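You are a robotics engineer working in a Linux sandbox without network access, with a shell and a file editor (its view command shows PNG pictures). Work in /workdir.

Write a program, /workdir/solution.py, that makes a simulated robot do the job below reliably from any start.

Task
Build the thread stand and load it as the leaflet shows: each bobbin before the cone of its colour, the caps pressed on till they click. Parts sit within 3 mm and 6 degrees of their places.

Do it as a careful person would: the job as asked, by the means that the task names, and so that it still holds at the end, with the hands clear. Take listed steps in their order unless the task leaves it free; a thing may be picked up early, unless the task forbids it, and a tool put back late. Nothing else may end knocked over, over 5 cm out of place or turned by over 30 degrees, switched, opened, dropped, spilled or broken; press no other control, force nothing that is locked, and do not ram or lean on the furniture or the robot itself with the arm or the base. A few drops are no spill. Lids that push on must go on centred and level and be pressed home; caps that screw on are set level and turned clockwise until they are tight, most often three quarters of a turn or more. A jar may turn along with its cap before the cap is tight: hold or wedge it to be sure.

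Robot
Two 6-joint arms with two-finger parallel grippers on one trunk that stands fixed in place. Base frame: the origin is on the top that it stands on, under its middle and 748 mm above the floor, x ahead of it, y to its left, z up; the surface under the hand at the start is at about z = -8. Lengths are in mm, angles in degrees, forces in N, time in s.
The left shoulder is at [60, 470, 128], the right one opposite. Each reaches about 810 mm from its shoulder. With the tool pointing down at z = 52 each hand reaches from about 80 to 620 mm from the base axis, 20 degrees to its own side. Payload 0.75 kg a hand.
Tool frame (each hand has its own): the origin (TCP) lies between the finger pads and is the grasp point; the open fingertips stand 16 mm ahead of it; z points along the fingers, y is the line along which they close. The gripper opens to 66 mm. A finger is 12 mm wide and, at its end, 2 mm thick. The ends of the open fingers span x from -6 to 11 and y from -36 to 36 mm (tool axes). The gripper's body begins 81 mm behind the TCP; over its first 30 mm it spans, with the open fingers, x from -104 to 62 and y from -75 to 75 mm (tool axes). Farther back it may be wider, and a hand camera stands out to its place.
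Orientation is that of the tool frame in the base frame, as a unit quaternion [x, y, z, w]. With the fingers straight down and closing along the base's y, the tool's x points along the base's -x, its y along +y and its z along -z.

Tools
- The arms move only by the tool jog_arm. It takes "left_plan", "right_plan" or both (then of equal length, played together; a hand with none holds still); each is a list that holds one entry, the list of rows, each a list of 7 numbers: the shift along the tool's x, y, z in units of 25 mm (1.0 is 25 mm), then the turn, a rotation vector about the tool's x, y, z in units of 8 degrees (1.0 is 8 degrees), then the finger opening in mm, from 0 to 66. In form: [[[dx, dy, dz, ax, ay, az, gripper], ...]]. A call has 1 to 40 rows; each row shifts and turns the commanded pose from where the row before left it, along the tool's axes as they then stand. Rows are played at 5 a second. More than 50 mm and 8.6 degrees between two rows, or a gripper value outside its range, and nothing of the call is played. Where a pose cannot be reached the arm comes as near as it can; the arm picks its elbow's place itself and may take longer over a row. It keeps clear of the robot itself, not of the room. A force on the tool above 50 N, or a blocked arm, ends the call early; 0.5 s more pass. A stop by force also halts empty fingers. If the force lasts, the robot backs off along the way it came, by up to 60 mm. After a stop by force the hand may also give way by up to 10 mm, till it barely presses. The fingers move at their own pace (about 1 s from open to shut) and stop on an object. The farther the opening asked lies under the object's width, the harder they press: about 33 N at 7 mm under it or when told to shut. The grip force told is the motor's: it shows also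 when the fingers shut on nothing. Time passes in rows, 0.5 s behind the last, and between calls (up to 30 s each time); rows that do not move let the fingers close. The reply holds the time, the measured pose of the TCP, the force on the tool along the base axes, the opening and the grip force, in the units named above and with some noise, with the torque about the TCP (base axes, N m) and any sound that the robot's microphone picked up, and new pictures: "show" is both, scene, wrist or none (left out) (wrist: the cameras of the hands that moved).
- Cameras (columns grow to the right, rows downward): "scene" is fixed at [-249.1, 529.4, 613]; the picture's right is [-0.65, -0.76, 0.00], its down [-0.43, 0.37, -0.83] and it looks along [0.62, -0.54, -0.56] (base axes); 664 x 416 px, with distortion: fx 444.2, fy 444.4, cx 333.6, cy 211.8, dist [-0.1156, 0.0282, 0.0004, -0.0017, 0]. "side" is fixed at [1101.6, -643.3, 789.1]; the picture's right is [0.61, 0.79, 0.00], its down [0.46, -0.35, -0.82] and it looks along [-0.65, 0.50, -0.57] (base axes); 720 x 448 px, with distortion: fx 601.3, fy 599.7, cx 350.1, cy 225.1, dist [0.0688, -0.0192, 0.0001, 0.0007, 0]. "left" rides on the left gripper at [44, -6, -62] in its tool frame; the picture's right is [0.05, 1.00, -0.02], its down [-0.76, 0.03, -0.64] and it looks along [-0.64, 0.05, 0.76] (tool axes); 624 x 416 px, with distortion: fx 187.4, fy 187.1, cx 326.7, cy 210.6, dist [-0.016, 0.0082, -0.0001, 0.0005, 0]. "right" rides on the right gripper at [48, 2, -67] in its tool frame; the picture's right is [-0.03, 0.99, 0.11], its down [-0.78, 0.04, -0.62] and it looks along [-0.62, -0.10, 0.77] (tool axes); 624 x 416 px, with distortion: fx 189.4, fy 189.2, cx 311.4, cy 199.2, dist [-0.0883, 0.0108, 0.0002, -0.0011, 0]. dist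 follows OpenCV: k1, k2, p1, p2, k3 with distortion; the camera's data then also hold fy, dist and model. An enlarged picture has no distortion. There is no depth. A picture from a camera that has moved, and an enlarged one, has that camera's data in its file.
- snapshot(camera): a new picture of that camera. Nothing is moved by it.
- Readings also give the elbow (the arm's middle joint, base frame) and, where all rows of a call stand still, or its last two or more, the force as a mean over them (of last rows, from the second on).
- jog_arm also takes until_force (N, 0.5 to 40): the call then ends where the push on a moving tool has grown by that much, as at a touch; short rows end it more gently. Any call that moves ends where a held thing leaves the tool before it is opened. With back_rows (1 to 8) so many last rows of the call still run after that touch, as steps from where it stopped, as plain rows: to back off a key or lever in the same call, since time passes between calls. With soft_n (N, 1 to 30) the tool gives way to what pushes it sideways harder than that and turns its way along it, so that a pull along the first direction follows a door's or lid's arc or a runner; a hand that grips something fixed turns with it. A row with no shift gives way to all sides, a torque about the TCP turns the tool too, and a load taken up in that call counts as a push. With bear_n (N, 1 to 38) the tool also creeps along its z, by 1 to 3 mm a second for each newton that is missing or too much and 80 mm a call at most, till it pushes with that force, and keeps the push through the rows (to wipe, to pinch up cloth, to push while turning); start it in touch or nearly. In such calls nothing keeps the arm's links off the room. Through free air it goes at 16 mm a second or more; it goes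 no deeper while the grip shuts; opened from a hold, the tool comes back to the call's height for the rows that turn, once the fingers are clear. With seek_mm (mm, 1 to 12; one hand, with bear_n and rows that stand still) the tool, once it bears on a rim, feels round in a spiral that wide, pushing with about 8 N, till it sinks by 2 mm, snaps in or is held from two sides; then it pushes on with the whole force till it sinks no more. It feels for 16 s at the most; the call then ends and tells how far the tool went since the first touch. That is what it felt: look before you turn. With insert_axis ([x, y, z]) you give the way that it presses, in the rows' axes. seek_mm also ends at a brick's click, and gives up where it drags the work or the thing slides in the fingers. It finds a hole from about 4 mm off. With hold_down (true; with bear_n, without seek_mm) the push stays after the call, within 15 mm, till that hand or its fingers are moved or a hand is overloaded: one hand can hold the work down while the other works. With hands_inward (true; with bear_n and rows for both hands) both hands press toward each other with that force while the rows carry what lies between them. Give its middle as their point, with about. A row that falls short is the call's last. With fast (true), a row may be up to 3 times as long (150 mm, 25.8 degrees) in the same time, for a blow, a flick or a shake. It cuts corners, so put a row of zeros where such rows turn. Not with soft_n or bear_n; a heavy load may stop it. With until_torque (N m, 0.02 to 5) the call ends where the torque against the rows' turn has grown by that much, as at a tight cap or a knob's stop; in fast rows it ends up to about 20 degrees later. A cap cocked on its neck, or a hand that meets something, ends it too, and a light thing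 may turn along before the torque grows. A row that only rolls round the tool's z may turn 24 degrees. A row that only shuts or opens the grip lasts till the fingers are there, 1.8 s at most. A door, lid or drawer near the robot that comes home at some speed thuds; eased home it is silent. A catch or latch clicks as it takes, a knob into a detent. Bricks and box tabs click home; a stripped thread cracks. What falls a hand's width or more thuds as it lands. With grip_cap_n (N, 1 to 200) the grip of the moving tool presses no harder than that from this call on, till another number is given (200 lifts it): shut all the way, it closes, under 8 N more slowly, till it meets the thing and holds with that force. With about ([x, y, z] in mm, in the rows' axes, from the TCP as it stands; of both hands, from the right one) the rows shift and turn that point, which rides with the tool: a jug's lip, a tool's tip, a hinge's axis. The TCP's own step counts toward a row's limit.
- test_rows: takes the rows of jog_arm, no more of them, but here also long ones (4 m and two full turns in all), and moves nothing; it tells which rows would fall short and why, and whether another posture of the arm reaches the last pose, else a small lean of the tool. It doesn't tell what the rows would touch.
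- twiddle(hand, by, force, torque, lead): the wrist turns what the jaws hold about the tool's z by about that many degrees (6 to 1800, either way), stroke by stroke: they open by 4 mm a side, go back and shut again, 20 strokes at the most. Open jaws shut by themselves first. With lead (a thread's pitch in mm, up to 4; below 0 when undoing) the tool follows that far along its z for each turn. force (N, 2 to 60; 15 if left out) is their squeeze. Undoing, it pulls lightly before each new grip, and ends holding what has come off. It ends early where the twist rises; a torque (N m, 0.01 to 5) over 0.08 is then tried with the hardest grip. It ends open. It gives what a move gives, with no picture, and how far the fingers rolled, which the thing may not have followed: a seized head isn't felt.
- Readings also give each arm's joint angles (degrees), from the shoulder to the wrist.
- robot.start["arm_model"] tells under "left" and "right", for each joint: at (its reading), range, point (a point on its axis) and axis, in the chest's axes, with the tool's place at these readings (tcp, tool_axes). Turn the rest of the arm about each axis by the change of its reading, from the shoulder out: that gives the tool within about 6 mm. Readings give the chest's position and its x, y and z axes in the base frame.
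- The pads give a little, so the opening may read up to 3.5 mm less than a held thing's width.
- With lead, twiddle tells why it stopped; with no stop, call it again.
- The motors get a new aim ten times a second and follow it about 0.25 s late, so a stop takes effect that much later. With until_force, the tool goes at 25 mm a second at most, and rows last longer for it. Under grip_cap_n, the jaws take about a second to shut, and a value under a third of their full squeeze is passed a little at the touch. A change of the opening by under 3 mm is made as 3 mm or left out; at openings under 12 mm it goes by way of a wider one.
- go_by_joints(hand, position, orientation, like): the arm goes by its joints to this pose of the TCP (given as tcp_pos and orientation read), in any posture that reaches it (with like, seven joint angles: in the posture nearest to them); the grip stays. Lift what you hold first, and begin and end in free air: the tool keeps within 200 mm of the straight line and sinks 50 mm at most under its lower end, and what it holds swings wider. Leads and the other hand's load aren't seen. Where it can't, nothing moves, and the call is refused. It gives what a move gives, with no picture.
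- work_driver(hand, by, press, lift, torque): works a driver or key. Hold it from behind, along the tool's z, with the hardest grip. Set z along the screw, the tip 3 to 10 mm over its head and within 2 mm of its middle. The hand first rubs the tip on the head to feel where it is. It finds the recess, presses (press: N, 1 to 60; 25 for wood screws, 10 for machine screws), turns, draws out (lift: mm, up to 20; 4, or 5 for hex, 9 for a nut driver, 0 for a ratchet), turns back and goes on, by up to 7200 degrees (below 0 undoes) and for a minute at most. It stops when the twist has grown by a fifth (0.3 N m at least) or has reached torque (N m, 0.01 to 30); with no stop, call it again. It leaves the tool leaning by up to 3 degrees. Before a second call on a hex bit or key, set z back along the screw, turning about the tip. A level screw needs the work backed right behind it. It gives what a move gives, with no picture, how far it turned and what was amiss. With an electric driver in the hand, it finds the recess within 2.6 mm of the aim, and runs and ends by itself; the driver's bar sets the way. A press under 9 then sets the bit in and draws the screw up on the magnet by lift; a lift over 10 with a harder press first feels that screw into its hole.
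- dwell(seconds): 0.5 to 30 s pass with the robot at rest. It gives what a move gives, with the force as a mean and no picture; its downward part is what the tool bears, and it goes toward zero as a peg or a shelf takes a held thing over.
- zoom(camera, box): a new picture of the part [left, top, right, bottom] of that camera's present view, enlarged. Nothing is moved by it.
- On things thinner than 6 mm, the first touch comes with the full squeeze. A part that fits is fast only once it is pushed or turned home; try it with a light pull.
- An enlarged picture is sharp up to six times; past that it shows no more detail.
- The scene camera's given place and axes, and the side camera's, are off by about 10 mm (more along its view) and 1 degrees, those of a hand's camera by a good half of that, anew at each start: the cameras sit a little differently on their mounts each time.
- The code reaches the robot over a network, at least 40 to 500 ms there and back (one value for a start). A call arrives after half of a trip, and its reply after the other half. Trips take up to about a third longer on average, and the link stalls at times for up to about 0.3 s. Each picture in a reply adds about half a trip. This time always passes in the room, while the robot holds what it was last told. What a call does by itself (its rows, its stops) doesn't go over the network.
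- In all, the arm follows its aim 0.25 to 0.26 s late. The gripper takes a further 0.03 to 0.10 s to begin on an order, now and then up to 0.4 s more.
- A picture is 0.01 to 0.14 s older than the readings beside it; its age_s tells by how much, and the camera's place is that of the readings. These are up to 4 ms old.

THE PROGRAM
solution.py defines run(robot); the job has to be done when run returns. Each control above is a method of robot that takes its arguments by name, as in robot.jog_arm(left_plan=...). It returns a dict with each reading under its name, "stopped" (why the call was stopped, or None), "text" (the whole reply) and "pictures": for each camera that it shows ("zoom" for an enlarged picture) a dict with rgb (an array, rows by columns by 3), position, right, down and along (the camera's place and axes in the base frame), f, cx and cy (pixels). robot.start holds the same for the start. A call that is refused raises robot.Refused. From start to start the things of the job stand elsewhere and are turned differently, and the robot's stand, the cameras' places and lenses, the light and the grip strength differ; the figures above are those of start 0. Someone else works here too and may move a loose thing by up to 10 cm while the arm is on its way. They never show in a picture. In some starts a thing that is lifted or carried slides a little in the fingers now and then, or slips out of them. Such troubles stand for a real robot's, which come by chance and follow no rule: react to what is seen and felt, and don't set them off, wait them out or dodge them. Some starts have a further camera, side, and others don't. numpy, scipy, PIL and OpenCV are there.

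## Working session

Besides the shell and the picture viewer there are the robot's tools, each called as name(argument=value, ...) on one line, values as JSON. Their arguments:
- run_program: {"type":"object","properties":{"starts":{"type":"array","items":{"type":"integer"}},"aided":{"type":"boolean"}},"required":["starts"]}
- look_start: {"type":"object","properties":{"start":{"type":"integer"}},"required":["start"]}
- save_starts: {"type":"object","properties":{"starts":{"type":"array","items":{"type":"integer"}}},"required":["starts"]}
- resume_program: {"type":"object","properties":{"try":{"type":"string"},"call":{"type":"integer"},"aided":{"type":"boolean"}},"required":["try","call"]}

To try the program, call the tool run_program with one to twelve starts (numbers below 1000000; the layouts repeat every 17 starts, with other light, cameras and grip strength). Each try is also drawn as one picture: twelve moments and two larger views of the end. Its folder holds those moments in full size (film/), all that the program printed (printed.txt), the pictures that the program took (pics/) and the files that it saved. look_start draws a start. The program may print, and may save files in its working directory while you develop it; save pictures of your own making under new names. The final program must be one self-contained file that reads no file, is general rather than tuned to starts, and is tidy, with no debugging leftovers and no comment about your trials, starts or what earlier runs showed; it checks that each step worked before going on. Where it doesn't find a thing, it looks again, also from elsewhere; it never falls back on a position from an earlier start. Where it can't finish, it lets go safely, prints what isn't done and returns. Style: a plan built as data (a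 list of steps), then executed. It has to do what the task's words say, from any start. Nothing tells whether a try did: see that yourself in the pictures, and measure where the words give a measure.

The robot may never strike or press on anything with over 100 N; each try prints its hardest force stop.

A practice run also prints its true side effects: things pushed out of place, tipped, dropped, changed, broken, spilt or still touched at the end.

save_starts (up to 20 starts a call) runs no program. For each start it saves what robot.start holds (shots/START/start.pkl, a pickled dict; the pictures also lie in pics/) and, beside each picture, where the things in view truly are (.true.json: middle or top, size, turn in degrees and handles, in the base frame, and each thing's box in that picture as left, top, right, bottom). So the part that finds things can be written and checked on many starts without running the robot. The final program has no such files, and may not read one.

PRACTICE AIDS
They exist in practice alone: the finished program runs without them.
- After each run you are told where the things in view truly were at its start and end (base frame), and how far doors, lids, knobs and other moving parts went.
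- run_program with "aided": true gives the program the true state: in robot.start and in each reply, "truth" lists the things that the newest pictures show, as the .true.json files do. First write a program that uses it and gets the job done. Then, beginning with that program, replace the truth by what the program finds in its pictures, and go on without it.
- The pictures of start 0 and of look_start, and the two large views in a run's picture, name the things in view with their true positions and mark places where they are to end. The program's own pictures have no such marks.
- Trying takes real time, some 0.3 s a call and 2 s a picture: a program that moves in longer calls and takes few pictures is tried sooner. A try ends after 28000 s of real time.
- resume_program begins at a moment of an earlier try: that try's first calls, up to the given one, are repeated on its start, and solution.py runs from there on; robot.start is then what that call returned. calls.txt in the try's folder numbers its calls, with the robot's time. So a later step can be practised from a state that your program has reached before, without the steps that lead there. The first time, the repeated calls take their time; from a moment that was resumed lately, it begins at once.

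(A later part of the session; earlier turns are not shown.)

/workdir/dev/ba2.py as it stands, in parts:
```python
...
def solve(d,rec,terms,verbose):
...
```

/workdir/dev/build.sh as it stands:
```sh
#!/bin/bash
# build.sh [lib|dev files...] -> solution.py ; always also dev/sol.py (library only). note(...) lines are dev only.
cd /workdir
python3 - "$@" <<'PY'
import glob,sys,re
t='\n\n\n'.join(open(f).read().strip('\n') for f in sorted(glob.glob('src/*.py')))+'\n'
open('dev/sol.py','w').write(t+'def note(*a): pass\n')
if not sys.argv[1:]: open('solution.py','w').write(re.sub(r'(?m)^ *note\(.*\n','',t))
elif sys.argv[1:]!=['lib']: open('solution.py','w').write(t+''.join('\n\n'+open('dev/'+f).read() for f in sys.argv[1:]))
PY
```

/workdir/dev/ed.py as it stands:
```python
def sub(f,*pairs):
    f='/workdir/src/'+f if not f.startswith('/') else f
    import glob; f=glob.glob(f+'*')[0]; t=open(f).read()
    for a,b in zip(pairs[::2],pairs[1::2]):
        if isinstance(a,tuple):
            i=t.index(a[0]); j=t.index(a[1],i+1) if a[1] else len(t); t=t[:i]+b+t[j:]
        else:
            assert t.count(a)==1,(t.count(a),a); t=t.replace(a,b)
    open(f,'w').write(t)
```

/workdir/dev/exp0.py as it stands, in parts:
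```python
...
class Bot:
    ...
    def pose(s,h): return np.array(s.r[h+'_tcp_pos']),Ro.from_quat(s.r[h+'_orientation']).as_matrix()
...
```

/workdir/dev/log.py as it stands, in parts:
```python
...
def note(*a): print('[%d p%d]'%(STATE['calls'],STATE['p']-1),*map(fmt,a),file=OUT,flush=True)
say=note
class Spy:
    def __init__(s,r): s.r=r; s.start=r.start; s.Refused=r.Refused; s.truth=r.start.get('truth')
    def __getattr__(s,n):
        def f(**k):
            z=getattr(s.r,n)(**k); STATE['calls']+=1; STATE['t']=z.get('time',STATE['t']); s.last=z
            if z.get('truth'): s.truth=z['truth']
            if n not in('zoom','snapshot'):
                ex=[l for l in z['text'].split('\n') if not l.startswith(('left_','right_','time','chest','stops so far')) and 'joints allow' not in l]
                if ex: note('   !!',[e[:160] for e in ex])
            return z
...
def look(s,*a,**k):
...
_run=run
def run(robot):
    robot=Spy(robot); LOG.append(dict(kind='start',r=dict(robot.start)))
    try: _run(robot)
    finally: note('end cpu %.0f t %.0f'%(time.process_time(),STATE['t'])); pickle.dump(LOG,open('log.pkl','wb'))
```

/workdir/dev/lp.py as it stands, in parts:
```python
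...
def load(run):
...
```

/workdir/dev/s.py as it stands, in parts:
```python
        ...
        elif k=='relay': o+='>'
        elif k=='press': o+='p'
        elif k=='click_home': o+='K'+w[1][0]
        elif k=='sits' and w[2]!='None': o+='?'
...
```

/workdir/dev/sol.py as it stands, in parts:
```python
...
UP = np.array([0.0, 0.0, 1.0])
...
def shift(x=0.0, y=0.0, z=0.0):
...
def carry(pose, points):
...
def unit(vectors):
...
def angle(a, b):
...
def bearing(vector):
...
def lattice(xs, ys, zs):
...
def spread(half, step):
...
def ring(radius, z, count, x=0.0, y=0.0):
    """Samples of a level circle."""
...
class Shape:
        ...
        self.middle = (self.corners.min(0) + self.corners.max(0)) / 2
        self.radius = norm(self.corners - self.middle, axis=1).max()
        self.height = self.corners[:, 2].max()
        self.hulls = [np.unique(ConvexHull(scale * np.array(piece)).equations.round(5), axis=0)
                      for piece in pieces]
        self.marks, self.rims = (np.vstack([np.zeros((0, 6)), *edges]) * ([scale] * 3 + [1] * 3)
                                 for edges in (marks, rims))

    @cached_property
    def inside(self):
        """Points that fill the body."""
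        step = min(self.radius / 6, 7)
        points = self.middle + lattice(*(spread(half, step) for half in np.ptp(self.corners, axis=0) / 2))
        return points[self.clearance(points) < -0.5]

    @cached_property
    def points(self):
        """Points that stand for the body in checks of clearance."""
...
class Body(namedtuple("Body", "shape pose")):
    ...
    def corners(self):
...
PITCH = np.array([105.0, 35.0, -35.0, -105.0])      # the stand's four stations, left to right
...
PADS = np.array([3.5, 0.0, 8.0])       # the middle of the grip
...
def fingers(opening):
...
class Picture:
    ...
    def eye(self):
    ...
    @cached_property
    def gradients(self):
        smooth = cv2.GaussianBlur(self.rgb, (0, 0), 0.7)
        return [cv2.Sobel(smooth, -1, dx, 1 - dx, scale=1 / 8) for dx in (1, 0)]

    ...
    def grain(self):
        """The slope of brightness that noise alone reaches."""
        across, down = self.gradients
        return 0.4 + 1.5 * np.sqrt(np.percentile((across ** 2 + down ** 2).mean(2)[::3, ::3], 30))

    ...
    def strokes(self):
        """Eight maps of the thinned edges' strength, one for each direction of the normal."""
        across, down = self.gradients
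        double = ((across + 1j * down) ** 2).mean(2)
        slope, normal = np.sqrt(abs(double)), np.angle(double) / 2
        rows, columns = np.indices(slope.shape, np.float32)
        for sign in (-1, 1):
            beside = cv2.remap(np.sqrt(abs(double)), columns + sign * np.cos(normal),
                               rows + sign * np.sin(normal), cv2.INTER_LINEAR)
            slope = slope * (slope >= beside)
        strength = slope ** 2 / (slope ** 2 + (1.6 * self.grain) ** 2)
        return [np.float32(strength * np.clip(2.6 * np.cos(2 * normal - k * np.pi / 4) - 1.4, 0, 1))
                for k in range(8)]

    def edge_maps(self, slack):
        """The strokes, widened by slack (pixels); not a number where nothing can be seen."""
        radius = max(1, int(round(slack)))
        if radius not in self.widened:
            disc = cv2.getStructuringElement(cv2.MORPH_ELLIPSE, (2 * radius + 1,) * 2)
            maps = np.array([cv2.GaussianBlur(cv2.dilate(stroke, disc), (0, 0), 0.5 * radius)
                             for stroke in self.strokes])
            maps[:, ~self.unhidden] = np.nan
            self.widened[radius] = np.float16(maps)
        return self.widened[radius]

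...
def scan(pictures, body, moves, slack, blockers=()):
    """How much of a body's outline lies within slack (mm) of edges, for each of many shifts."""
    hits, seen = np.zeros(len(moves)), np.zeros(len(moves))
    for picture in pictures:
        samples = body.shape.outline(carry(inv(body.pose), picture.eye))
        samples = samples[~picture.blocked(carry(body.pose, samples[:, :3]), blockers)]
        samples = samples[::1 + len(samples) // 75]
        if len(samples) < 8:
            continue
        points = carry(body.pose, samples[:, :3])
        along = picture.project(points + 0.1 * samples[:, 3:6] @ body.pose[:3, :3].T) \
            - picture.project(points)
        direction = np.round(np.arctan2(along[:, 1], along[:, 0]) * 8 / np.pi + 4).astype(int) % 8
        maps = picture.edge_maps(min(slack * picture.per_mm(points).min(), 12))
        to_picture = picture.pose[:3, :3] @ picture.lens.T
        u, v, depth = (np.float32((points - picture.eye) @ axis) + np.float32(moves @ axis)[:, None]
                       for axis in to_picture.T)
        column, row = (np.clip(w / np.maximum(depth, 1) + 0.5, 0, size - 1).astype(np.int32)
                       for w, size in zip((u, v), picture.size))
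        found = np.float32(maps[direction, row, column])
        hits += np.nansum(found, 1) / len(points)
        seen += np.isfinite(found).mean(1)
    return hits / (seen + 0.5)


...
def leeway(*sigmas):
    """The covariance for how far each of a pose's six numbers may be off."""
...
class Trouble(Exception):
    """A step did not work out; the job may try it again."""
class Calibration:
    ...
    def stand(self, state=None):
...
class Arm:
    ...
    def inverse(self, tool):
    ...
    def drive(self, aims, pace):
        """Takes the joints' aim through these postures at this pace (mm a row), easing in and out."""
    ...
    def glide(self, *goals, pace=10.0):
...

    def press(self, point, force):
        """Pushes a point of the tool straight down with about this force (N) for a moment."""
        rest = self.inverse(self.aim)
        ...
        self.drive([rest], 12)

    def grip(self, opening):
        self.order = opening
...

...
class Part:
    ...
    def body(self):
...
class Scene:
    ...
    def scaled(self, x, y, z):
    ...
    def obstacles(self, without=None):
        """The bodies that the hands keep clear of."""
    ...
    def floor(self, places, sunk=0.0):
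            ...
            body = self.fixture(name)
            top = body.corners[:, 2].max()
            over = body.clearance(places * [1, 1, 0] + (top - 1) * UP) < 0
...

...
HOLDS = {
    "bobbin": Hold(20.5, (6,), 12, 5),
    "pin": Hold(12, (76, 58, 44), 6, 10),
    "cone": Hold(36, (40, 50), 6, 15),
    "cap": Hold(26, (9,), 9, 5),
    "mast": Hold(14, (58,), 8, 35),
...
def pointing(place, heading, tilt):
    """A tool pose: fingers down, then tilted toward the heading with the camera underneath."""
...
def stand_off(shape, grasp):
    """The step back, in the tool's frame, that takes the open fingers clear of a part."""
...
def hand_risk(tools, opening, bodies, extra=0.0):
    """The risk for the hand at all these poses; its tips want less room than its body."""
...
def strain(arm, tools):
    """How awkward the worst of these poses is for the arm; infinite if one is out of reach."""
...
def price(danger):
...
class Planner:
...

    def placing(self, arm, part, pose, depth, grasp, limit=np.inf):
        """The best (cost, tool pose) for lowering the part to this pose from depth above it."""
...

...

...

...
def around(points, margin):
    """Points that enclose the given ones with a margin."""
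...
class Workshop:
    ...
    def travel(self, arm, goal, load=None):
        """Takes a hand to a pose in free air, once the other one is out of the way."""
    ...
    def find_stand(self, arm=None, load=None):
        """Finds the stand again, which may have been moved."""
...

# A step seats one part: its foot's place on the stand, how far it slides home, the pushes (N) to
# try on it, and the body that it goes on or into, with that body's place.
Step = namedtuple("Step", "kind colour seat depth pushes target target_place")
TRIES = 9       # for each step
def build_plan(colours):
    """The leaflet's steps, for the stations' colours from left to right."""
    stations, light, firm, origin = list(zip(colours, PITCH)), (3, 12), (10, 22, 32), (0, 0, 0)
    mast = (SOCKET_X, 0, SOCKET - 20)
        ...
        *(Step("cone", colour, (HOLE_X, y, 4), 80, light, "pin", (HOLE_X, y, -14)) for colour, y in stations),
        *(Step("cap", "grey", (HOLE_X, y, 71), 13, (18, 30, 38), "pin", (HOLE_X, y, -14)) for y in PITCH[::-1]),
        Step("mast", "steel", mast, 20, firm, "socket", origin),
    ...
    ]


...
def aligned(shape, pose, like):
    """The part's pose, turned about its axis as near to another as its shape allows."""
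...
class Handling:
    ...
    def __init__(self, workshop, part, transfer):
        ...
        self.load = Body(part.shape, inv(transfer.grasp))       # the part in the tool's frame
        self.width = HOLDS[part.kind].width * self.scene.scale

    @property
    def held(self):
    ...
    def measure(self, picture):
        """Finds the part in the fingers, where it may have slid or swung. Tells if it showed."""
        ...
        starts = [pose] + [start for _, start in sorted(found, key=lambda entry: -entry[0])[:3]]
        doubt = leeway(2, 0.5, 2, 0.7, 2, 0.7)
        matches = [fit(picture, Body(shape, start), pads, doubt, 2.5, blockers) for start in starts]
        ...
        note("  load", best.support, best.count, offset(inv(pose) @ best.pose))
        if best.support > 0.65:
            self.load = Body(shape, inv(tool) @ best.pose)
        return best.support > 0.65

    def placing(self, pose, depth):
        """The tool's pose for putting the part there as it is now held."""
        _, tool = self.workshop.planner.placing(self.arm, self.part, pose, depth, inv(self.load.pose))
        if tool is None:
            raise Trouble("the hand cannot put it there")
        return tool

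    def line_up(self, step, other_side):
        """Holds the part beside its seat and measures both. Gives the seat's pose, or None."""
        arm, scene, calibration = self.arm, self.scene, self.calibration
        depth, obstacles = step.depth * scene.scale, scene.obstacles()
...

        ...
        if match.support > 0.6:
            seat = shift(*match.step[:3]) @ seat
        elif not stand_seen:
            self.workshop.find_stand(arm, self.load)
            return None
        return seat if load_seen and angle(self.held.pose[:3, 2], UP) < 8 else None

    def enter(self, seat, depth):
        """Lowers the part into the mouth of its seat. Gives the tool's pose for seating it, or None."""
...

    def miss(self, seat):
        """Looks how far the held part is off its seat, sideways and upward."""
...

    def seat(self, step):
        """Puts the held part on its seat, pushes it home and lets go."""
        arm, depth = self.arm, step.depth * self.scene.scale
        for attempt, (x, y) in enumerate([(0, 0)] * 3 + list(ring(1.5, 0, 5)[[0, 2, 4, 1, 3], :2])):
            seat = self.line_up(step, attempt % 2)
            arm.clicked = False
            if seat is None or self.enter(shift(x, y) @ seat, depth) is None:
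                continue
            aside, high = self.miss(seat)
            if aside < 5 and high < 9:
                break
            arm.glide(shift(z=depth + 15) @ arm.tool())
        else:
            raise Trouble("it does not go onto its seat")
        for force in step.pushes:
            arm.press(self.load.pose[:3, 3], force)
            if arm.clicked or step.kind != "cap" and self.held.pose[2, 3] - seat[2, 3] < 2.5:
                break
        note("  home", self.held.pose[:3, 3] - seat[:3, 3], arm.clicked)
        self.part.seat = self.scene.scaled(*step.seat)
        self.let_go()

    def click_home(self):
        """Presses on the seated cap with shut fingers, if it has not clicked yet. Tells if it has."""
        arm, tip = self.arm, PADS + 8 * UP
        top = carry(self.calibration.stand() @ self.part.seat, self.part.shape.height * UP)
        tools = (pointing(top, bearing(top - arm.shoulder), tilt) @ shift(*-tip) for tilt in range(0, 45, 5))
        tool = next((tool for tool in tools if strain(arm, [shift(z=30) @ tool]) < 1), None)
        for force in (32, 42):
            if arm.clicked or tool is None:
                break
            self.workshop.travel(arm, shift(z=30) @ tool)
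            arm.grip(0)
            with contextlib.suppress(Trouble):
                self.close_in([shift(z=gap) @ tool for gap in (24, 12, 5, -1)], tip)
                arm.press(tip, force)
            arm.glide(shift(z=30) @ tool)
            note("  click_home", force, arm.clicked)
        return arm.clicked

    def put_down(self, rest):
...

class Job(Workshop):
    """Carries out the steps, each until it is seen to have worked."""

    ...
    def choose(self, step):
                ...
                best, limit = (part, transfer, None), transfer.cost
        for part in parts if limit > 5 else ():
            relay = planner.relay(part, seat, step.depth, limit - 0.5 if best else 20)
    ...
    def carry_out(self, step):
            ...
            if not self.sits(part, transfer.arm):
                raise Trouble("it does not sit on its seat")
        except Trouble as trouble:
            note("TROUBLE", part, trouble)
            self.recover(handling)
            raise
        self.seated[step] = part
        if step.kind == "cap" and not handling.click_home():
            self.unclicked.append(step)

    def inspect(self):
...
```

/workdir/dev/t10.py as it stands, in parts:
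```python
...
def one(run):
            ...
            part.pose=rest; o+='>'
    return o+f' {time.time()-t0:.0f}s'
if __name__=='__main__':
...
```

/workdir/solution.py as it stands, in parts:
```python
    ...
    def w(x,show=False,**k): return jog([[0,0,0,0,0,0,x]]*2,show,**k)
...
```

View /tmp/a.png

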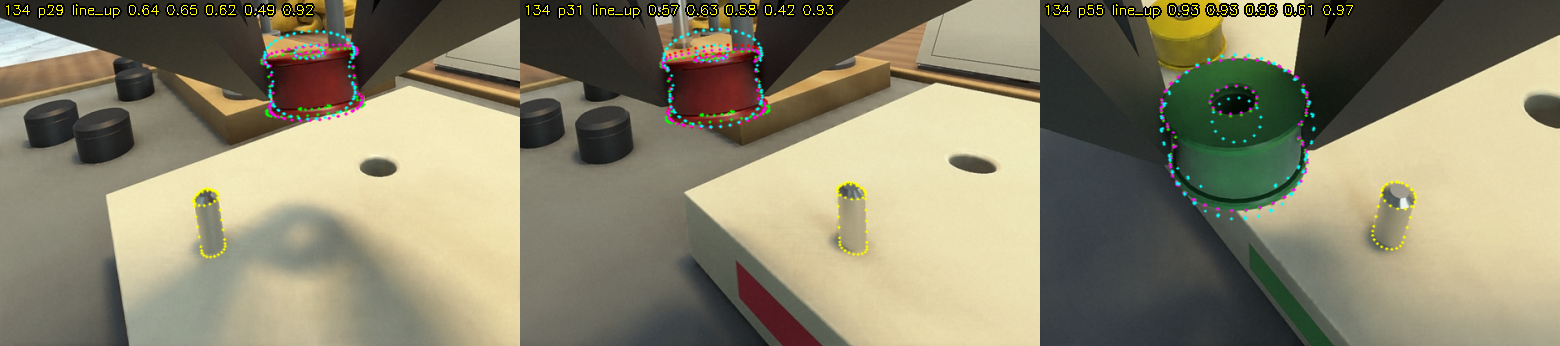

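```bash
cd /workdir/dev && python3 - <<'E'
from ed import sub
sub('20',
('    @cached_property\n    def gradients','        smooth ='),'    def gradients(self):\n',
'''        across, down = self.gradients
        return 0.4''','''        across, down = self.gradients()
        return 0.4''',
'''        across, down = self.gradients
        double''','''        across, down = self.gradients()
        double''',
"strength, one for each direction of the normal.","strength (0 to 200), one for each direction of the normal.",
"np.float32(strength * np.clip(2.6","np.uint8(0.5 + 200 * strength * np.clip(2.6",
"not a number where nothing can be seen","255 where nothing can be seen",
"= np.nan\n            self.widened[radius] = np.float16(maps)","= 255\n            self.widened = dict([*self.widened.items()][-2:]) | {radius: maps}",
('        found = np.float32(maps[direction','    return hits /'),'''        found = maps[direction, row, column]
        hits += (found * (found < 255)).mean(1) / 200
        seen += (found < 255).mean(1)
''')
sub('40','top = body.corners[:, 2].max()','top = min(body.corners[:, 2].max(), body.pose[2, 3])')
sub('30',('    def press(','    def grip('),'''    def arc_miss(self, point, place):
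        """How far the arc on which the shoulder would lower a point of the tool is off a place.

        Also gives what a degree of each joint does about that.
        """
        levers = self.levers(point)
        across = np.c_[np.eye(2), -levers[:2, 1] / levers[2, 1]]
        return across @ (place - carry(self.tool(), point)), across @ levers

    def creep(self, point, place=None, drop=0.0, push=0.0):
        """A small step for a point of the tool: lower by drop (mm), or push down harder (N).

        The shoulder alone lowers it, so that no other joint sticks and slips on the way, while
        the wrist trims its arc toward a place.
        """
        aim, levers = self.inverse(self.aim), self.levers(point)
        aim[1] -= drop / levers[2, 1]
        aim -= np.degrees(push * np.degrees(levers[2]) / 1000 / self.STIFFNESS)
        if place is not None:
            miss, effects = self.arc_miss(point, place)
            used = [3, 4 if norm(effects[:, 4]) > 1.3 else 2]
            trims = np.linalg.solve(unit(effects[:, used].T).T, miss)
            trims = np.clip(0.7 * trims + 0.1 * np.sign(trims), -1.2, 1.2) * (abs(trims) > 0.16)
            aim[used] += trims / norm(effects[:, used], axis=0)
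        self.drive([aim], 3 + abs(push))

''')
sub('60',
"light, firm, origin = list(zip(colours, PITCH)), (3, 12), (10, 22, 32), (0, 0, 0)","light, firm, origin = list(zip(colours, PITCH)), 10, 30, (0, 0, 0)",
"13, (18, 30, 38), ","13, 0, ",
"the pushes (N) to\n# try on it,","the hardest push (N)\n# to give it,","depth pushes target","depth push target",
"doubt = leeway(2, 0.5, 2, 0.7, 2, 0.7)","doubt = leeway(2, 0.5, 2, 0.3 + 20 / shape.radius, 3, 0.3 + 20 / shape.radius)",
"if best.support > 0.65:","if best.support > 0.6:","return best.support > 0.65","return best.support > 0.6",
('    def placing(','    def line_up'),'''    def placing(self, pose, depth):
        """The tool's pose for putting the part there as it is now held; the fingertips may land first."""
        for short in (1, 4, 9, 16):
            _, tool = self.workshop.planner.placing(self.arm, self.part, shift(z=short) @ pose, depth,
                                                    inv(self.load.pose), 4 if short == 1 else np.inf)
            if tool is not None:
                return shift(z=-short) @ tool
        raise Trouble("the hand cannot put it there")

''',
'''            seat = shift(*match.step[:3]) @ seat
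        elif not stand_seen:
            self.workshop.find_stand(arm, self.load)
            return None
''','''            seat = shift(*match.step[:3]) @ seat
        else:
            if not stand_seen:
                self.workshop.find_stand(arm, self.load)
            return None
''',
('    def enter(','    def miss('),'''    def height(self, point, place):
        """How far a point of the tool is above a place."""
        return carry(self.arm.tool(), point)[2] - place[2]

    def poise(self, point, place):
        """Brings a point of the tool from a little above a place to just over it."""
        arm = self.arm
        for count in range(30):
            gap = self.height(point, place)
            if gap < 5.5 and norm(arm.arc_miss(point, place)[0]) < 0.25 + 0.01 * count:
                break
            arm.creep(point, place, np.clip(gap - 4, 0, 4) * (gap > 5.5))
        note("    poise", count, gap, arm.arc_miss(point, place)[0], arm.force)
        self.unloaded = arm.force[2]

    @property
    def thrust(self):
        """How hard the hand presses down (N)."""
        return self.arm.force[2] - self.unloaded

    def lower(self, point, place, trim=True):
        """Lowers a point of the tool gently to a place. Tells whether it got there unhindered."""
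        for _ in range(20):
            gap = self.height(point, place)
            if gap < 0 or self.thrust > 3.5:
                break
            self.arm.creep(point, place + (gap - 3) * UP if trim else None, min(gap + 1, 3))
        return self.height(point, place) < 0

    def press(self, point, place, force, done):
        """Presses a point of the tool on a place, harder up to a force (N) till done; then eases off."""
        arm, rest, resting_thrust = self.arm, self.arm.inverse(self.arm.aim), self.thrust
        for _ in range(12):
            if done() or self.thrust > force - 2:
                break
            arm.creep(point, place, push=min(force - self.thrust, 5))
            note("      push", self.thrust, carry(arm.tool(), point) - place)
        note("   press", force, self.thrust, carry(arm.tool(), point) - place)
        arm.drive([rest], 10)
        arm.creep(point, push=min(1 - resting_thrust, 0))

    def enter(self, seat, depth):
        """Lowers the part into the mouth of its seat and on down. Tells whether it went in."""
        arm, foot, mouth = self.arm, self.load.pose[:3, 3], carry(seat, depth * UP)
        goal = aligned(self.part.shape, seat, self.held.pose) @ inv(self.load.pose)
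        arm.glide(*(shift(z=depth + gap) @ goal for gap in (21, 11)))
        self.poise(foot, mouth)
        self.lower(foot, mouth - 3.5 * UP, trim=False)
        note("  peck", self.held.pose[:3, 3] - mouth, self.thrust, angle(self.held.pose[:3, 2], UP))
        if self.height(foot, mouth) > -2.8:
            arm.glide(shift(z=20) @ arm.tool())
            return False
        if depth > 40:
            self.lower(foot, mouth - 10 * UP)
            arm.glide(shift(z=12) @ goal, pace=6)
        self.lower(foot, seat[:3, 3] - UP)
        return True

''',
('    def seat(','class Job'),'''    def seat(self, step):
        """Puts the held part on its seat, pushes it home and lets go."""
        arm, depth = self.arm, step.depth * self.scene.scale
        for attempt, (x, y) in enumerate([(0, 0)] * 3 + list(ring(0.9, 0, 5)[[0, 2, 4, 1, 3], :2])):
            seat = self.line_up(step, attempt % 2)
            arm.clicked = False
            if seat is None or not self.enter(shift(x, y) @ seat, depth):
                continue
            aside, high = self.miss(seat)
            if arm.clicked or aside < 6 and high < depth - 4:
                break
            arm.glide(shift(z=depth + 15) @ arm.tool())
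        else:
            raise Trouble("it does not go onto its seat")
        foot, home = self.load.pose[:3, 3], seat[:3, 3]
        self.press(foot, home, step.push, lambda: self.thrust > step.push / 4 and self.height(foot, home) < 2.2)
        note("  home", self.held.pose[:3, 3] - seat[:3, 3], arm.clicked)
        self.part.seat = self.scene.scaled(*step.seat)
        self.let_go()

    def click_home(self):
        """Presses on the seated cap with shut fingers, if it has not clicked yet. Tells if it has."""
        arm, tip, bodies = self.arm, PADS + 8 * UP, self.scene.obstacles()
        top = carry(self.calibration.stand() @ self.part.seat, self.part.shape.height * UP)

        def awkwardness(tool):
            return (strain(arm, [shift(z=30) @ tool]) + price(hand_risk([shift(z=9) @ tool], 0, bodies))
                    + (angle(tool[:3, 2], -UP) / 30) ** 2)

        tool = min((pointing(top, bearing(top - arm.shoulder) + swing, tilt) @ shift(*-tip)
                    for tilt in range(0, 50, 5) for swing in spread(45, 15)), key=awkwardness)
        for force in (36, 42):
            if arm.clicked:
                break
            self.workshop.travel(arm, shift(z=25) @ tool)
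            arm.grip(0)
            arm.glide(shift(z=12) @ tool)
            self.poise(tip, top + 2 * UP)
            self.lower(tip, top - 4 * UP)
            self.press(tip, carry(arm.tool(), tip), force, lambda: arm.clicked)
            arm.glide(shift(z=30) @ tool)
            note("  click_home", force, arm.clicked)
        return arm.clicked

    def put_down(self, rest):
        """Sets the held part down in this pose."""
        tool = self.placing(rest, 0)
        self.workshop.travel(self.arm, shift(z=35) @ tool, self.load)
        self.measure(self.arm.look(around(self.held.corners, 15)))
        tool = aligned(self.part.shape, rest, self.held.pose) @ inv(self.load.pose)
        self.arm.glide(*(shift(z=gap) @ tool for gap in (28, 14)))
        self.unloaded = self.arm.force[2] + 1
        self.lower(PADS, carry(tool, PADS) - 3 * UP)
        self.press(PADS, None, 0, lambda: True)
        self.part.pose = rest
        self.let_go()

    def clings(self):
        """Looks whether the part has gone along with one of the opened fingers."""
        picture, tool = self.arm.look(around(self.held.corners, 15)), self.arm.tool()
        moves = lattice(spread(5, 1), spread(6, 0.5), spread(4, 1))
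        scores = scan([picture], self.held, moves @ tool[:3, :3].T, 0.8)
        note("  free", moves[scores.argmax()], scores.max())
        return abs(moves[scores.argmax(), 1]) > 2.2

    def let_go(self):
        """Opens the fingers, rolls them free of a part that clings to one, and draws back."""
        arm, width = self.arm, self.arm.opening
        arm.grip(width + 9)
        for roll in (16, 24) if self.part.kind in ("bobbin", "cone", "cap") else ():
            if not self.clings():
                break
            arm.grip(width + 5)
            arm.drive([arm.inverse(arm.aim) + [0, 0, 0, 0, 0, way * roll] for way in (1, -1, 0)], 10)
            arm.grip(width + 9)
        arm.grip(width + 13)
        arm.glide(arm.tool() @ stand_off(self.part.shape, inv(self.load.pose)))


''',
'''        self.width = HOLDS[part.kind].width * self.scene.scale
''','''        self.width = HOLDS[part.kind].width * self.scene.scale
        self.unloaded = 0.0     # the upward force that is read with nothing under the hand
''',
'''                raise Trouble("it does not sit on its seat")
''','''                raise Trouble("it does not sit on its seat")
            if step.kind == "cap" and not handling.click_home():
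                self.unclicked.append(step)
''',
'''        self.seated[step] = part
        if step.kind == "cap" and not handling.click_home():
            self.unclicked.append(step)
''','''        self.seated[step] = part
''',
"parts if limit > 5 else","parts if limit > 2 else")
sub('/workdir/dev/log.py',"            z=getattr(s.r,n)(**k);","            if STATE['calls']>MAXCALLS or STATE['p']>MAXPICS: raise SystemExit('dev cut-off')\n            z=getattr(s.r,n)(**k);",
"say=note\n","say=note; MAXCALLS=2200; MAXPICS=230\nimport resource, builtins\ndef print(*a,**k): builtins.print(*a,**k) if k else note('PRINT',*a)\n",
"note('end cpu %.0f t %.0f'%(time.process_time(),STATE['t']))","note('end cpu %.0f t %.0f mem %d'%(time.process_time(),STATE['t'],resource.getrusage(0).ru_maxrss/1024))",
"    try: _run(robot)\n","    try: _run(robot)\n    except SystemExit: note('CUT')\n")
sub('/workdir/dev/s.py',"        elif k=='press': o+='p'\n","        elif k=='free' and abs(float(w[1]))>2.2: o+='C'\n        elif k=='CUT' or k=='PRINT' and w[0]!='Trying': o+=' '+k[0]+':'+r[:50]\n")
E
./build.sh log.py; rm /tmp/parts*; /usr/bin/time -v python3 t10.py 105 2>&1 | grep -E "Maxim|missing|bo:"
```

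```text
(no output)
```

```bash
cd /workdir/dev && python3 - <<'E'
from ed import sub
sub('60',"        self.press(PADS, None, 0, lambda: True)\n","        self.arm.creep(PADS, push=min(1 - self.thrust, 0))\n")
sub('/workdir/dev/t10.py',"    return o+f' {time.time()-t0:.0f}s'","    import resource\n    return o+f' {time.time()-t0:.0f}s mem {resource.getrusage(0).ru_maxrss//1024}'")
E
./build.sh log.py; rm -f /tmp/parts*; python3 t10.py 105 2>&1 | tail -5; ps aux --sort=-rss | head -4 | cut -c1-150
```

```text
105 29s missing ['grey pin']
   bo:r25/0.7 bo:r5/0.1 bo:r15/0.1 bo:r5/0.1 pi:l35/0.6 pi:l25/0.1 pi:l5/0.0 pin:it is not! co:r35/1.4 co:r15/0.2 co:r15/0.0 co:r15/0.0 ca:l35/1.1 ca:l15/0.4 ca:l5/0.0 ca:l5/0.0 ma:l25/0.1 ba:r25/0.5 2s mem 299
USER       PID %CPU %MEM    VSZ   RSS TTY      STAT START   TIME COMMAND
root         1  0.4  0.3  65528 13464 ?        S<Ll 09:20   1:35 /process_api --firecracker-init --addr 0.0.0.0:2024 --max-ws-buffer-size 32768 --bloc
agent     1532  0.0  0.1   7112  4208 ?        R    15:22   0:00 ps aux --sort=-rss
```

run_program(starts=[119,121,122,126,131,134], aided=true)

```text
start 119: the program ran to its end; ended at 1758 s after 1094 calls; force stops 0; side effects: none; picture: runs/019_start119/film.png
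truly, at the start (base frame, mm): thread stand base middle [318.0, -11.0, 40.0], turned -85.0 degrees; spool pin middle [274.0, 351.0, 50.0], turned -146.0 degrees; red thread cone middle [414.0, -211.0, 29.0], turned -85.0 degrees; red bobbin middle [262.0, -237.0, 3.0], turned -89.0 degrees; spool pin middle [403.0, 360.0, 50.0], turned -78.0 degrees; yellow thread cone middle [337.0, -218.0, 29.0], turned -85.0 degrees; yellow bobbin middle [287.0, -331.0, 3.0], turned -159.0 degrees; spool pin middle [313.0, 197.0, 47.0], turned 168.0 degrees; green thread cone middle [561.0, -265.0, 24.0], turned -138.0 degrees; green bobbin middle [212.0, -229.0, 3.0], turned -146.0 degrees; spool pin middle [376.0, 203.0, 47.0], turned -118.0 degrees; blue thread cone middle [427.0, -265.0, 29.0], turned -179.0 degrees; blue bobbin middle [417.0, -317.0, 3.0], turned 43.0 degrees; mast rod middle [334.0, 322.0, 48.0], turned -160.0 degrees; thread guide bar middle [198.0, -22.0, 4.0], turned -85.0 degrees; spool cap middle [160.0, 242.0, 7.0], turned 16.0 degrees
truly, at the end (base frame, mm): thread stand base middle [319.0, -10.0, 40.0], turned -85.0 degrees; spool pin middle [322.0, 24.0, 52.0], turned -175.0 degrees; red thread cone middle [317.0, 93.0, 54.0], turned -104.0 degrees; red bobbin middle [266.0, 87.0, 24.0], turned -74.0 degrees; spool pin middle [316.0, 92.0, 52.0], turned -122.0 degrees; yellow thread cone middle [322.0, 25.0, 54.0], turned -66.0 degrees; yellow bobbin middle [272.0, 20.0, 24.0], turned -131.0 degrees; spool pin middle [327.0, -43.0, 52.0], turned 148.0 degrees; green thread cone middle [329.0, -43.0, 54.0], turned -96.0 degrees; green bobbin middle [277.0, -47.0, 24.0], turned -140.0 degrees; spool pin middle [334.0, -111.0, 52.0], turned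 -148.0 degrees; blue thread cone middle [335.0, -110.0, 54.0], turned -162.0 degrees; blue bobbin middle [284.0, -114.0, 24.0], turned 75.0 degrees; mast rod middle [369.0, -6.0, 112.0], turned 155.0 degrees; thread guide bar middle [369.0, -6.0, 153.0], turned -85.0 degrees; spool cap middle [327.0, -43.0, 96.0], turned -32.0 degrees

start 121: the program ran to its end; ended at 2496 s after 1475 calls; force stops 0; side effects: none; picture: runs/019_start121/film.png
truly, at the start (base frame, mm): thread stand base middle [367.0, 9.0, 41.0], turned -89.0 degrees; spool pin middle [360.0, 392.0, 41.0], turned 114.0 degrees; red thread cone middle [442.0, -190.0, 31.0], turned -89.0 degrees; red bobbin middle [246.0, -309.0, 6.0], turned 58.0 degrees; spool pin middle [476.0, 377.0, 41.0], turned -175.0 degrees; yellow thread cone middle [368.0, -191.0, 31.0], turned -89.0 degrees; yellow bobbin middle [362.0, -260.0, 6.0], turned 171.0 degrees; spool pin middle [378.0, 209.0, 48.0], turned -46.0 degrees; green thread cone middle [440.0, -299.0, 31.0], turned 120.0 degrees; green bobbin middle [276.0, -203.0, 6.0], turned -80.0 degrees; spool pin middle [438.0, 209.0, 48.0], turned -126.0 degrees; blue thread cone middle [569.0, -255.0, 26.0], turned 41.0 degrees; blue bobbin middle [283.0, -327.0, 6.0], turned 7.0 degrees; mast rod middle [407.0, 327.0, 49.0], turned 127.0 degrees; thread guide bar middle [250.0, 8.0, 7.0], turned -89.0 degrees; spool cap middle [309.0, 324.0, 9.0], turned -4.0 degrees
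truly, at the end (base frame, mm): thread stand base middle [369.0, 11.0, 41.0], turned -90.0 degrees; spool pin middle [375.0, 43.0, 54.0], turned 83.0 degrees; red thread cone middle [375.0, 109.0, 55.0], turned -87.0 degrees; red bobbin middle [326.0, 108.0, 26.0], turned 121.0 degrees; spool pin middle [375.0, -22.0, 53.0], turned 136.0 degrees; yellow thread cone middle [375.0, 44.0, 55.0], turned -85.0 degrees; yellow bobbin middle [327.0, 43.0, 26.0], turned -165.0 degrees; spool pin middle [374.0, 109.0, 53.0], turned -60.0 degrees; green thread cone middle [375.0, -22.0, 55.0], turned 158.0 degrees; green bobbin middle [327.0, -22.0, 26.0], turned -52.0 degrees; spool pin middle [375.0, -87.0, 53.0], turned -142.0 degrees; blue thread cone middle [375.0, -86.0, 55.0], turned 65.0 degrees; blue bobbin middle [327.0, -87.0, 26.0], turned 55.0 degrees; mast rod middle [407.0, 326.0, 49.0], turned 127.0 degrees; thread guide bar middle [250.0, 7.0, 7.0], turned -89.0 degrees; spool cap middle [375.0, -87.0, 96.0], turned -62.0 degrees

start 122: the program ran to its end; ended at 1964 s after 1103 calls; force stops 0; side effects: none; picture: runs/019_start122/film.png
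truly, at the start (base frame, mm): thread stand base middle [373.0, -4.0, 46.0], turned -89.0 degrees; spool pin middle [217.0, 334.0, 51.0], turned 123.0 degrees; red thread cone middle [452.0, -207.0, 36.0], turned -89.0 degrees; red bobbin middle [363.0, -338.0, 10.0], turned -173.0 degrees; spool pin middle [526.0, 281.0, 9.0], turned 90.0 degrees; yellow thread cone middle [375.0, -209.0, 36.0], turned -89.0 degrees; yellow bobbin middle [313.0, -394.0, 4.0], turned 163.0 degrees; spool pin middle [383.0, 201.0, 53.0], turned 17.0 degrees; green thread cone middle [320.0, -247.0, 36.0], turned 49.0 degrees; green bobbin middle [559.0, -266.0, 4.0], turned 33.0 degrees; spool pin middle [445.0, 202.0, 53.0], turned 179.0 degrees; blue thread cone middle [421.0, -333.0, 36.0], turned -109.0 degrees; blue bobbin middle [488.0, -389.0, 4.0], turned -8.0 degrees; mast rod middle [412.0, 323.0, 54.0], turned -173.0 degrees; thread guide bar middle [253.0, -6.0, 11.0], turned -89.0 degrees; spool cap middle [264.0, 321.0, 13.0], turned 161.0 degrees
truly, at the end (base frame, mm): thread stand base middle [373.0, -3.0, 46.0], turned -89.0 degrees; spool pin middle [379.0, 30.0, 58.0], turned 112.0 degrees; red thread cone middle [378.0, 99.0, 60.0], turned -100.0 degrees; red bobbin middle [329.0, 97.0, 31.0], turned -90.0 degrees; spool pin middle [378.0, 98.0, 58.0], turned 57.0 degrees; yellow thread cone middle [380.0, 31.0, 60.0], turned -65.0 degrees; yellow bobbin middle [329.0, 31.0, 31.0], turned -146.0 degrees; spool pin middle [379.0, -36.0, 58.0], turned -8.0 degrees; green thread cone middle [380.0, -35.0, 60.0], turned 61.0 degrees; green bobbin middle [330.0, -36.0, 31.0], turned 82.0 degrees; spool pin middle [381.0, -102.0, 58.0], turned -179.0 degrees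; blue thread cone middle [381.0, -103.0, 60.0], turned -86.0 degrees; blue bobbin middle [331.0, -103.0, 31.0], turned 3.0 degrees; mast rod middle [423.0, -2.0, 117.0], turned 159.0 degrees; thread guide bar middle [423.0, -2.0, 158.0], turned -89.0 degrees; spool cap middle [379.0, -36.0, 102.0], turned 123.0 degrees

start 126: the program ran to its end; ended at 585 s after 286 calls; force stops 0; side effects: none; picture: runs/019_start126/film.png
truly, at the start (base frame, mm): thread stand base middle [339.0, -4.0, 39.0], turned -87.0 degrees; spool pin middle [244.0, 302.0, 9.0], turned -83.0 degrees; red thread cone middle [424.0, -203.0, 29.0], turned -87.0 degrees; red bobbin middle [212.0, -200.0, 3.0], turned 112.0 degrees; spool pin middle [399.0, 264.0, 46.0], turned 72.0 degrees; yellow thread cone middle [349.0, -207.0, 29.0], turned -87.0 degrees; yellow bobbin middle [252.0, -303.0, 3.0], turned 68.0 degrees; spool pin middle [341.0, 199.0, 46.0], turned 4.0 degrees; green thread cone middle [422.0, -266.0, 29.0], turned 172.0 degrees; green bobbin middle [319.0, -330.0, 3.0], turned -5.0 degrees; spool pin middle [402.0, 202.0, 46.0], turned 113.0 degrees; blue thread cone middle [334.0, -292.0, 29.0], turned -68.0 degrees; blue bobbin middle [258.0, -225.0, 3.0], turned -37.0 degrees; mast rod middle [366.0, 321.0, 47.0], turned -133.0 degrees; thread guide bar middle [220.0, -11.0, 5.0], turned -87.0 degrees; spool cap middle [214.0, 316.0, 7.0], turned -97.0 degrees
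truly, at the end (base frame, mm): thread stand base middle [339.0, -4.0, 39.0], turned -87.0 degrees; spool pin middle [244.0, 302.0, 9.0], turned -83.0 degrees; red thread cone middle [424.0, -203.0, 29.0], turned -87.0 degrees; red bobbin middle [291.0, 93.0, 24.0], turned 138.0 degrees; spool pin middle [347.0, -36.0, 52.0], turned 51.0 degrees; yellow thread cone middle [349.0, -207.0, 29.0], turned -87.0 degrees; yellow bobbin middle [294.0, 27.0, 24.0], turned 94.0 degrees; spool pin middle [393.0, 144.0, 9.0], turned 79.0 degrees; green thread cone middle [422.0, -266.0, 29.0], turned 172.0 degrees; green bobbin middle [298.0, -39.0, 24.0], turned -24.0 degrees; spool pin middle [350.0, -102.0, 52.0], turned 83.0 degrees; blue thread cone middle [334.0, -292.0, 29.0], turned -68.0 degrees; blue bobbin middle [301.0, -105.0, 24.0], turned -34.0 degrees; mast rod middle [366.0, 321.0, 47.0], turned -133.0 degrees; thread guide bar middle [220.0, -11.0, 5.0], turned -87.0 degrees; spool cap middle [214.0, 316.0, 7.0], turned -97.0 degrees

start 131: the program ran to its end; ended at 2007 s after 1205 calls; force stops 0; side effects: none; picture: runs/019_start131/film.png
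truly, at the start (base frame, mm): thread stand base middle [296.0, -3.0, 43.0], turned -90.0 degrees; spool pin middle [304.0, 380.0, 42.0], turned -76.0 degrees; red thread cone middle [372.0, -210.0, 32.0], turned -90.0 degrees; red bobbin middle [511.0, -239.0, 0.0], turned 96.0 degrees; spool pin middle [507.0, 314.0, 6.0], turned -53.0 degrees; yellow thread cone middle [295.0, -210.0, 32.0], turned -90.0 degrees; yellow bobbin middle [155.0, -173.0, 6.0], turned -45.0 degrees; spool pin middle [311.0, 204.0, 49.0], turned 178.0 degrees; green thread cone middle [483.0, -294.0, 26.0], turned 177.0 degrees; green bobbin middle [210.0, -229.0, 6.0], turned -118.0 degrees; spool pin middle [373.0, 204.0, 49.0], turned 101.0 degrees; blue thread cone middle [349.0, -276.0, 32.0], turned 158.0 degrees; blue bobbin middle [346.0, -346.0, 6.0], turned 83.0 degrees; mast rod middle [343.0, 326.0, 50.0], turned 108.0 degrees; thread guide bar middle [175.0, -3.0, 7.0], turned -90.0 degrees; spool cap middle [239.0, 239.0, 9.0], turned -121.0 degrees
truly, at the end (base frame, mm): thread stand base middle [300.0, -3.0, 43.0], turned -91.0 degrees; spool pin middle [306.0, 30.0, 55.0], turned -111.0 degrees; red thread cone middle [307.0, 99.0, 57.0], turned -66.0 degrees; red bobbin middle [257.0, 99.0, 27.0], turned 156.0 degrees; spool pin middle [306.0, 98.0, 55.0], turned -148.0 degrees; yellow thread cone middle [307.0, 31.0, 57.0], turned -79.0 degrees; yellow bobbin middle [256.0, 32.0, 27.0], turned 3.0 degrees; spool pin middle [305.0, -37.0, 55.0], turned 166.0 degrees; green thread cone middle [306.0, -36.0, 57.0], turned -149.0 degrees; green bobbin middle [255.0, -36.0, 27.0], turned -118.0 degrees; spool pin middle [304.0, -105.0, 55.0], turned 74.0 degrees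; blue thread cone middle [305.0, -104.0, 57.0], turned -178.0 degrees; blue bobbin middle [254.0, -104.0, 27.0], turned 71.0 degrees; mast rod middle [350.0, -4.0, 115.0], turned 58.0 degrees; thread guide bar middle [350.0, -4.0, 155.0], turned -91.0 degrees; spool cap middle [304.0, -105.0, 99.0], turned -169.0 degrees

start 134: the program ran to its end; ended at 1908 s after 1064 calls; force stops 0; side effects: none; picture: runs/019_start134/film.png
truly, at the start (base frame, mm): thread stand base middle [373.0, 96.0, 47.0], turned -87.0 degrees; spool pin middle [208.0, 416.0, 52.0], turned -82.0 degrees; red thread cone middle [460.0, -106.0, 37.0], turned -87.0 degrees; red bobbin middle [465.0, -165.0, 11.0], turned 26.0 degrees; spool pin middle [466.0, 485.0, 46.0], turned -92.0 degrees; yellow thread cone middle [383.0, -111.0, 37.0], turned -87.0 degrees; yellow bobbin middle [293.0, -99.0, 11.0], turned -37.0 degrees; spool pin middle [375.0, 304.0, 54.0], turned 6.0 degrees; green thread cone middle [382.0, -179.0, 37.0], turned 61.0 degrees; green bobbin middle [368.0, -244.0, 11.0], turned 42.0 degrees; spool pin middle [437.0, 307.0, 54.0], turned -136.0 degrees; blue thread cone middle [294.0, -242.0, 37.0], turned 141.0 degrees; blue bobbin middle [405.0, -289.0, 5.0], turned 100.0 degrees; mast rod middle [400.0, 427.0, 55.0], turned 90.0 degrees; thread guide bar middle [252.0, 89.0, 12.0], turned -87.0 degrees; spool cap middle [322.0, 484.0, 8.0], turned 33.0 degrees
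truly, at the end (base frame, mm): thread stand base middle [373.0, 98.0, 47.0], turned -87.0 degrees; spool pin middle [375.0, 199.0, 60.0], turned -104.0 degrees; red thread cone middle [375.0, 198.0, 62.0], turned -47.0 degrees; red bobbin middle [324.0, 197.0, 32.0], turned -14.0 degrees; yellow thread cone middle [378.0, 131.0, 62.0], turned -37.0 degrees; yellow bobbin middle [328.0, 129.0, 32.0], turned -34.0 degrees; spool pin middle [378.0, 132.0, 60.0], turned -7.0 degrees; green thread cone middle [381.0, 66.0, 62.0], turned 64.0 degrees; green bobbin middle [331.0, 63.0, 32.0], turned 20.0 degrees; spool pin middle [381.0, 65.0, 60.0], turned -169.0 degrees; blue thread cone middle [385.0, -3.0, 62.0], turned 156.0 degrees; blue bobbin middle [334.0, -5.0, 32.0], turned 89.0 degrees; mast rod middle [424.0, 100.0, 120.0], turned 69.0 degrees; thread guide bar middle [424.0, 100.0, 160.0], turned -87.0 degrees; spool cap middle [375.0, 199.0, 104.0], turned 36.0 degrees; spool cap middle [378.0, 132.0, 104.0], turned -81.0 degrees
```

```bash
cd /workdir; paste - - < /tmp/mem.txt | awk 'NR%9==0' | tr '\n' ' '; echo; python3 dev/s.py 019
```

```text
1989	1.90 2032	0.08 2033	0.18 2039	1.26 1753	0.50 1752	0.07 1760	0.15 1763	0.05 1771	0.03 1773	0.13 
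start119: bo|| bo|| bo| bo||| pi||| pi| pi| pi|| co|| co| co| co| ca||KT ca|||KT ca|KT ca|KT ma| ba.|?? P:The stand is built and loaded. [1094 calls cpu 46 t 1758 mem 319]
start121: bo|| bo| bo||||CC bo<259 p48 the fingers missed it> S2 bo<274 p52 the fingers missed it> S2 bo|||||||| pi|||| pi|| pi| pi||| co| co|| co| co| ca|KT ca|||||KT ca<1189 p154 the fingers missed it> S2 ca<1204 p158 the fingers missed it> S2 ca<1219 p162 the fingers missed it> S2 ca<1234 p166 the fingers missed it> S2 ca<1249 p170 the fingers missed it> S2 ca<1264 p174 the fingers missed it> S2 ca<1279 p178 the fingers missed it> S2 ca<1294 p182 the fingers missed it> S2 ca<1309 p186 the fingers missed it> S2 ca<1324 p190 the fingers missed it> S2 ca<1339 p194 the fingers missed it> S2 ca<1354 p198 the fingers missed it> S2 ca<1369 p202 the fingers missed it> S2 ca<1384 p206 the fingers 
start122: bo| bo| bo|| bo| pi|| pi|| pi| pi(t95)> pi(t55)| co| co| co|| co| ca|||KT ca|KT ca<875 p124 it is not where it was seen> S2 ca|KT ca|KT ma| ba| P:The stand is built and loaded. [1103 calls cpu 77 t 1964 mem 361]
start126: bo| bo| bo| bo| pi| pi<232 p51 stopped in row 8 (left hand)> S2 pi| P:Giving up: the grey pin at station 2 keeps failing P:Not done: the grey pin at station 2; the grey pin  [286 calls cpu 519 t 585 mem 350]
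start131: bo> bo| bo| bo||| bo| pi| pi| pi| pi(t95)> pi(t55)| co| co| co| co| ca||KT ca||KT ca||||KT ca<948 p128 the fingers missed it> S2 ca<963 p132 the fingers missed it> S2 ca|..|KT ma|| ba| P:The stand is built and loaded. [1205 calls cpu 105 t 2006 mem 348]
start134: bo||| bo||| bo|| bo| pi| pi| pi| pi|| co> co| co| co| co| ca||KT ca|KT ca|KT ca|KT ma|| ba| P:The stand is built and loaded. [1064 calls cpu 52 t 1907 mem 345]
```

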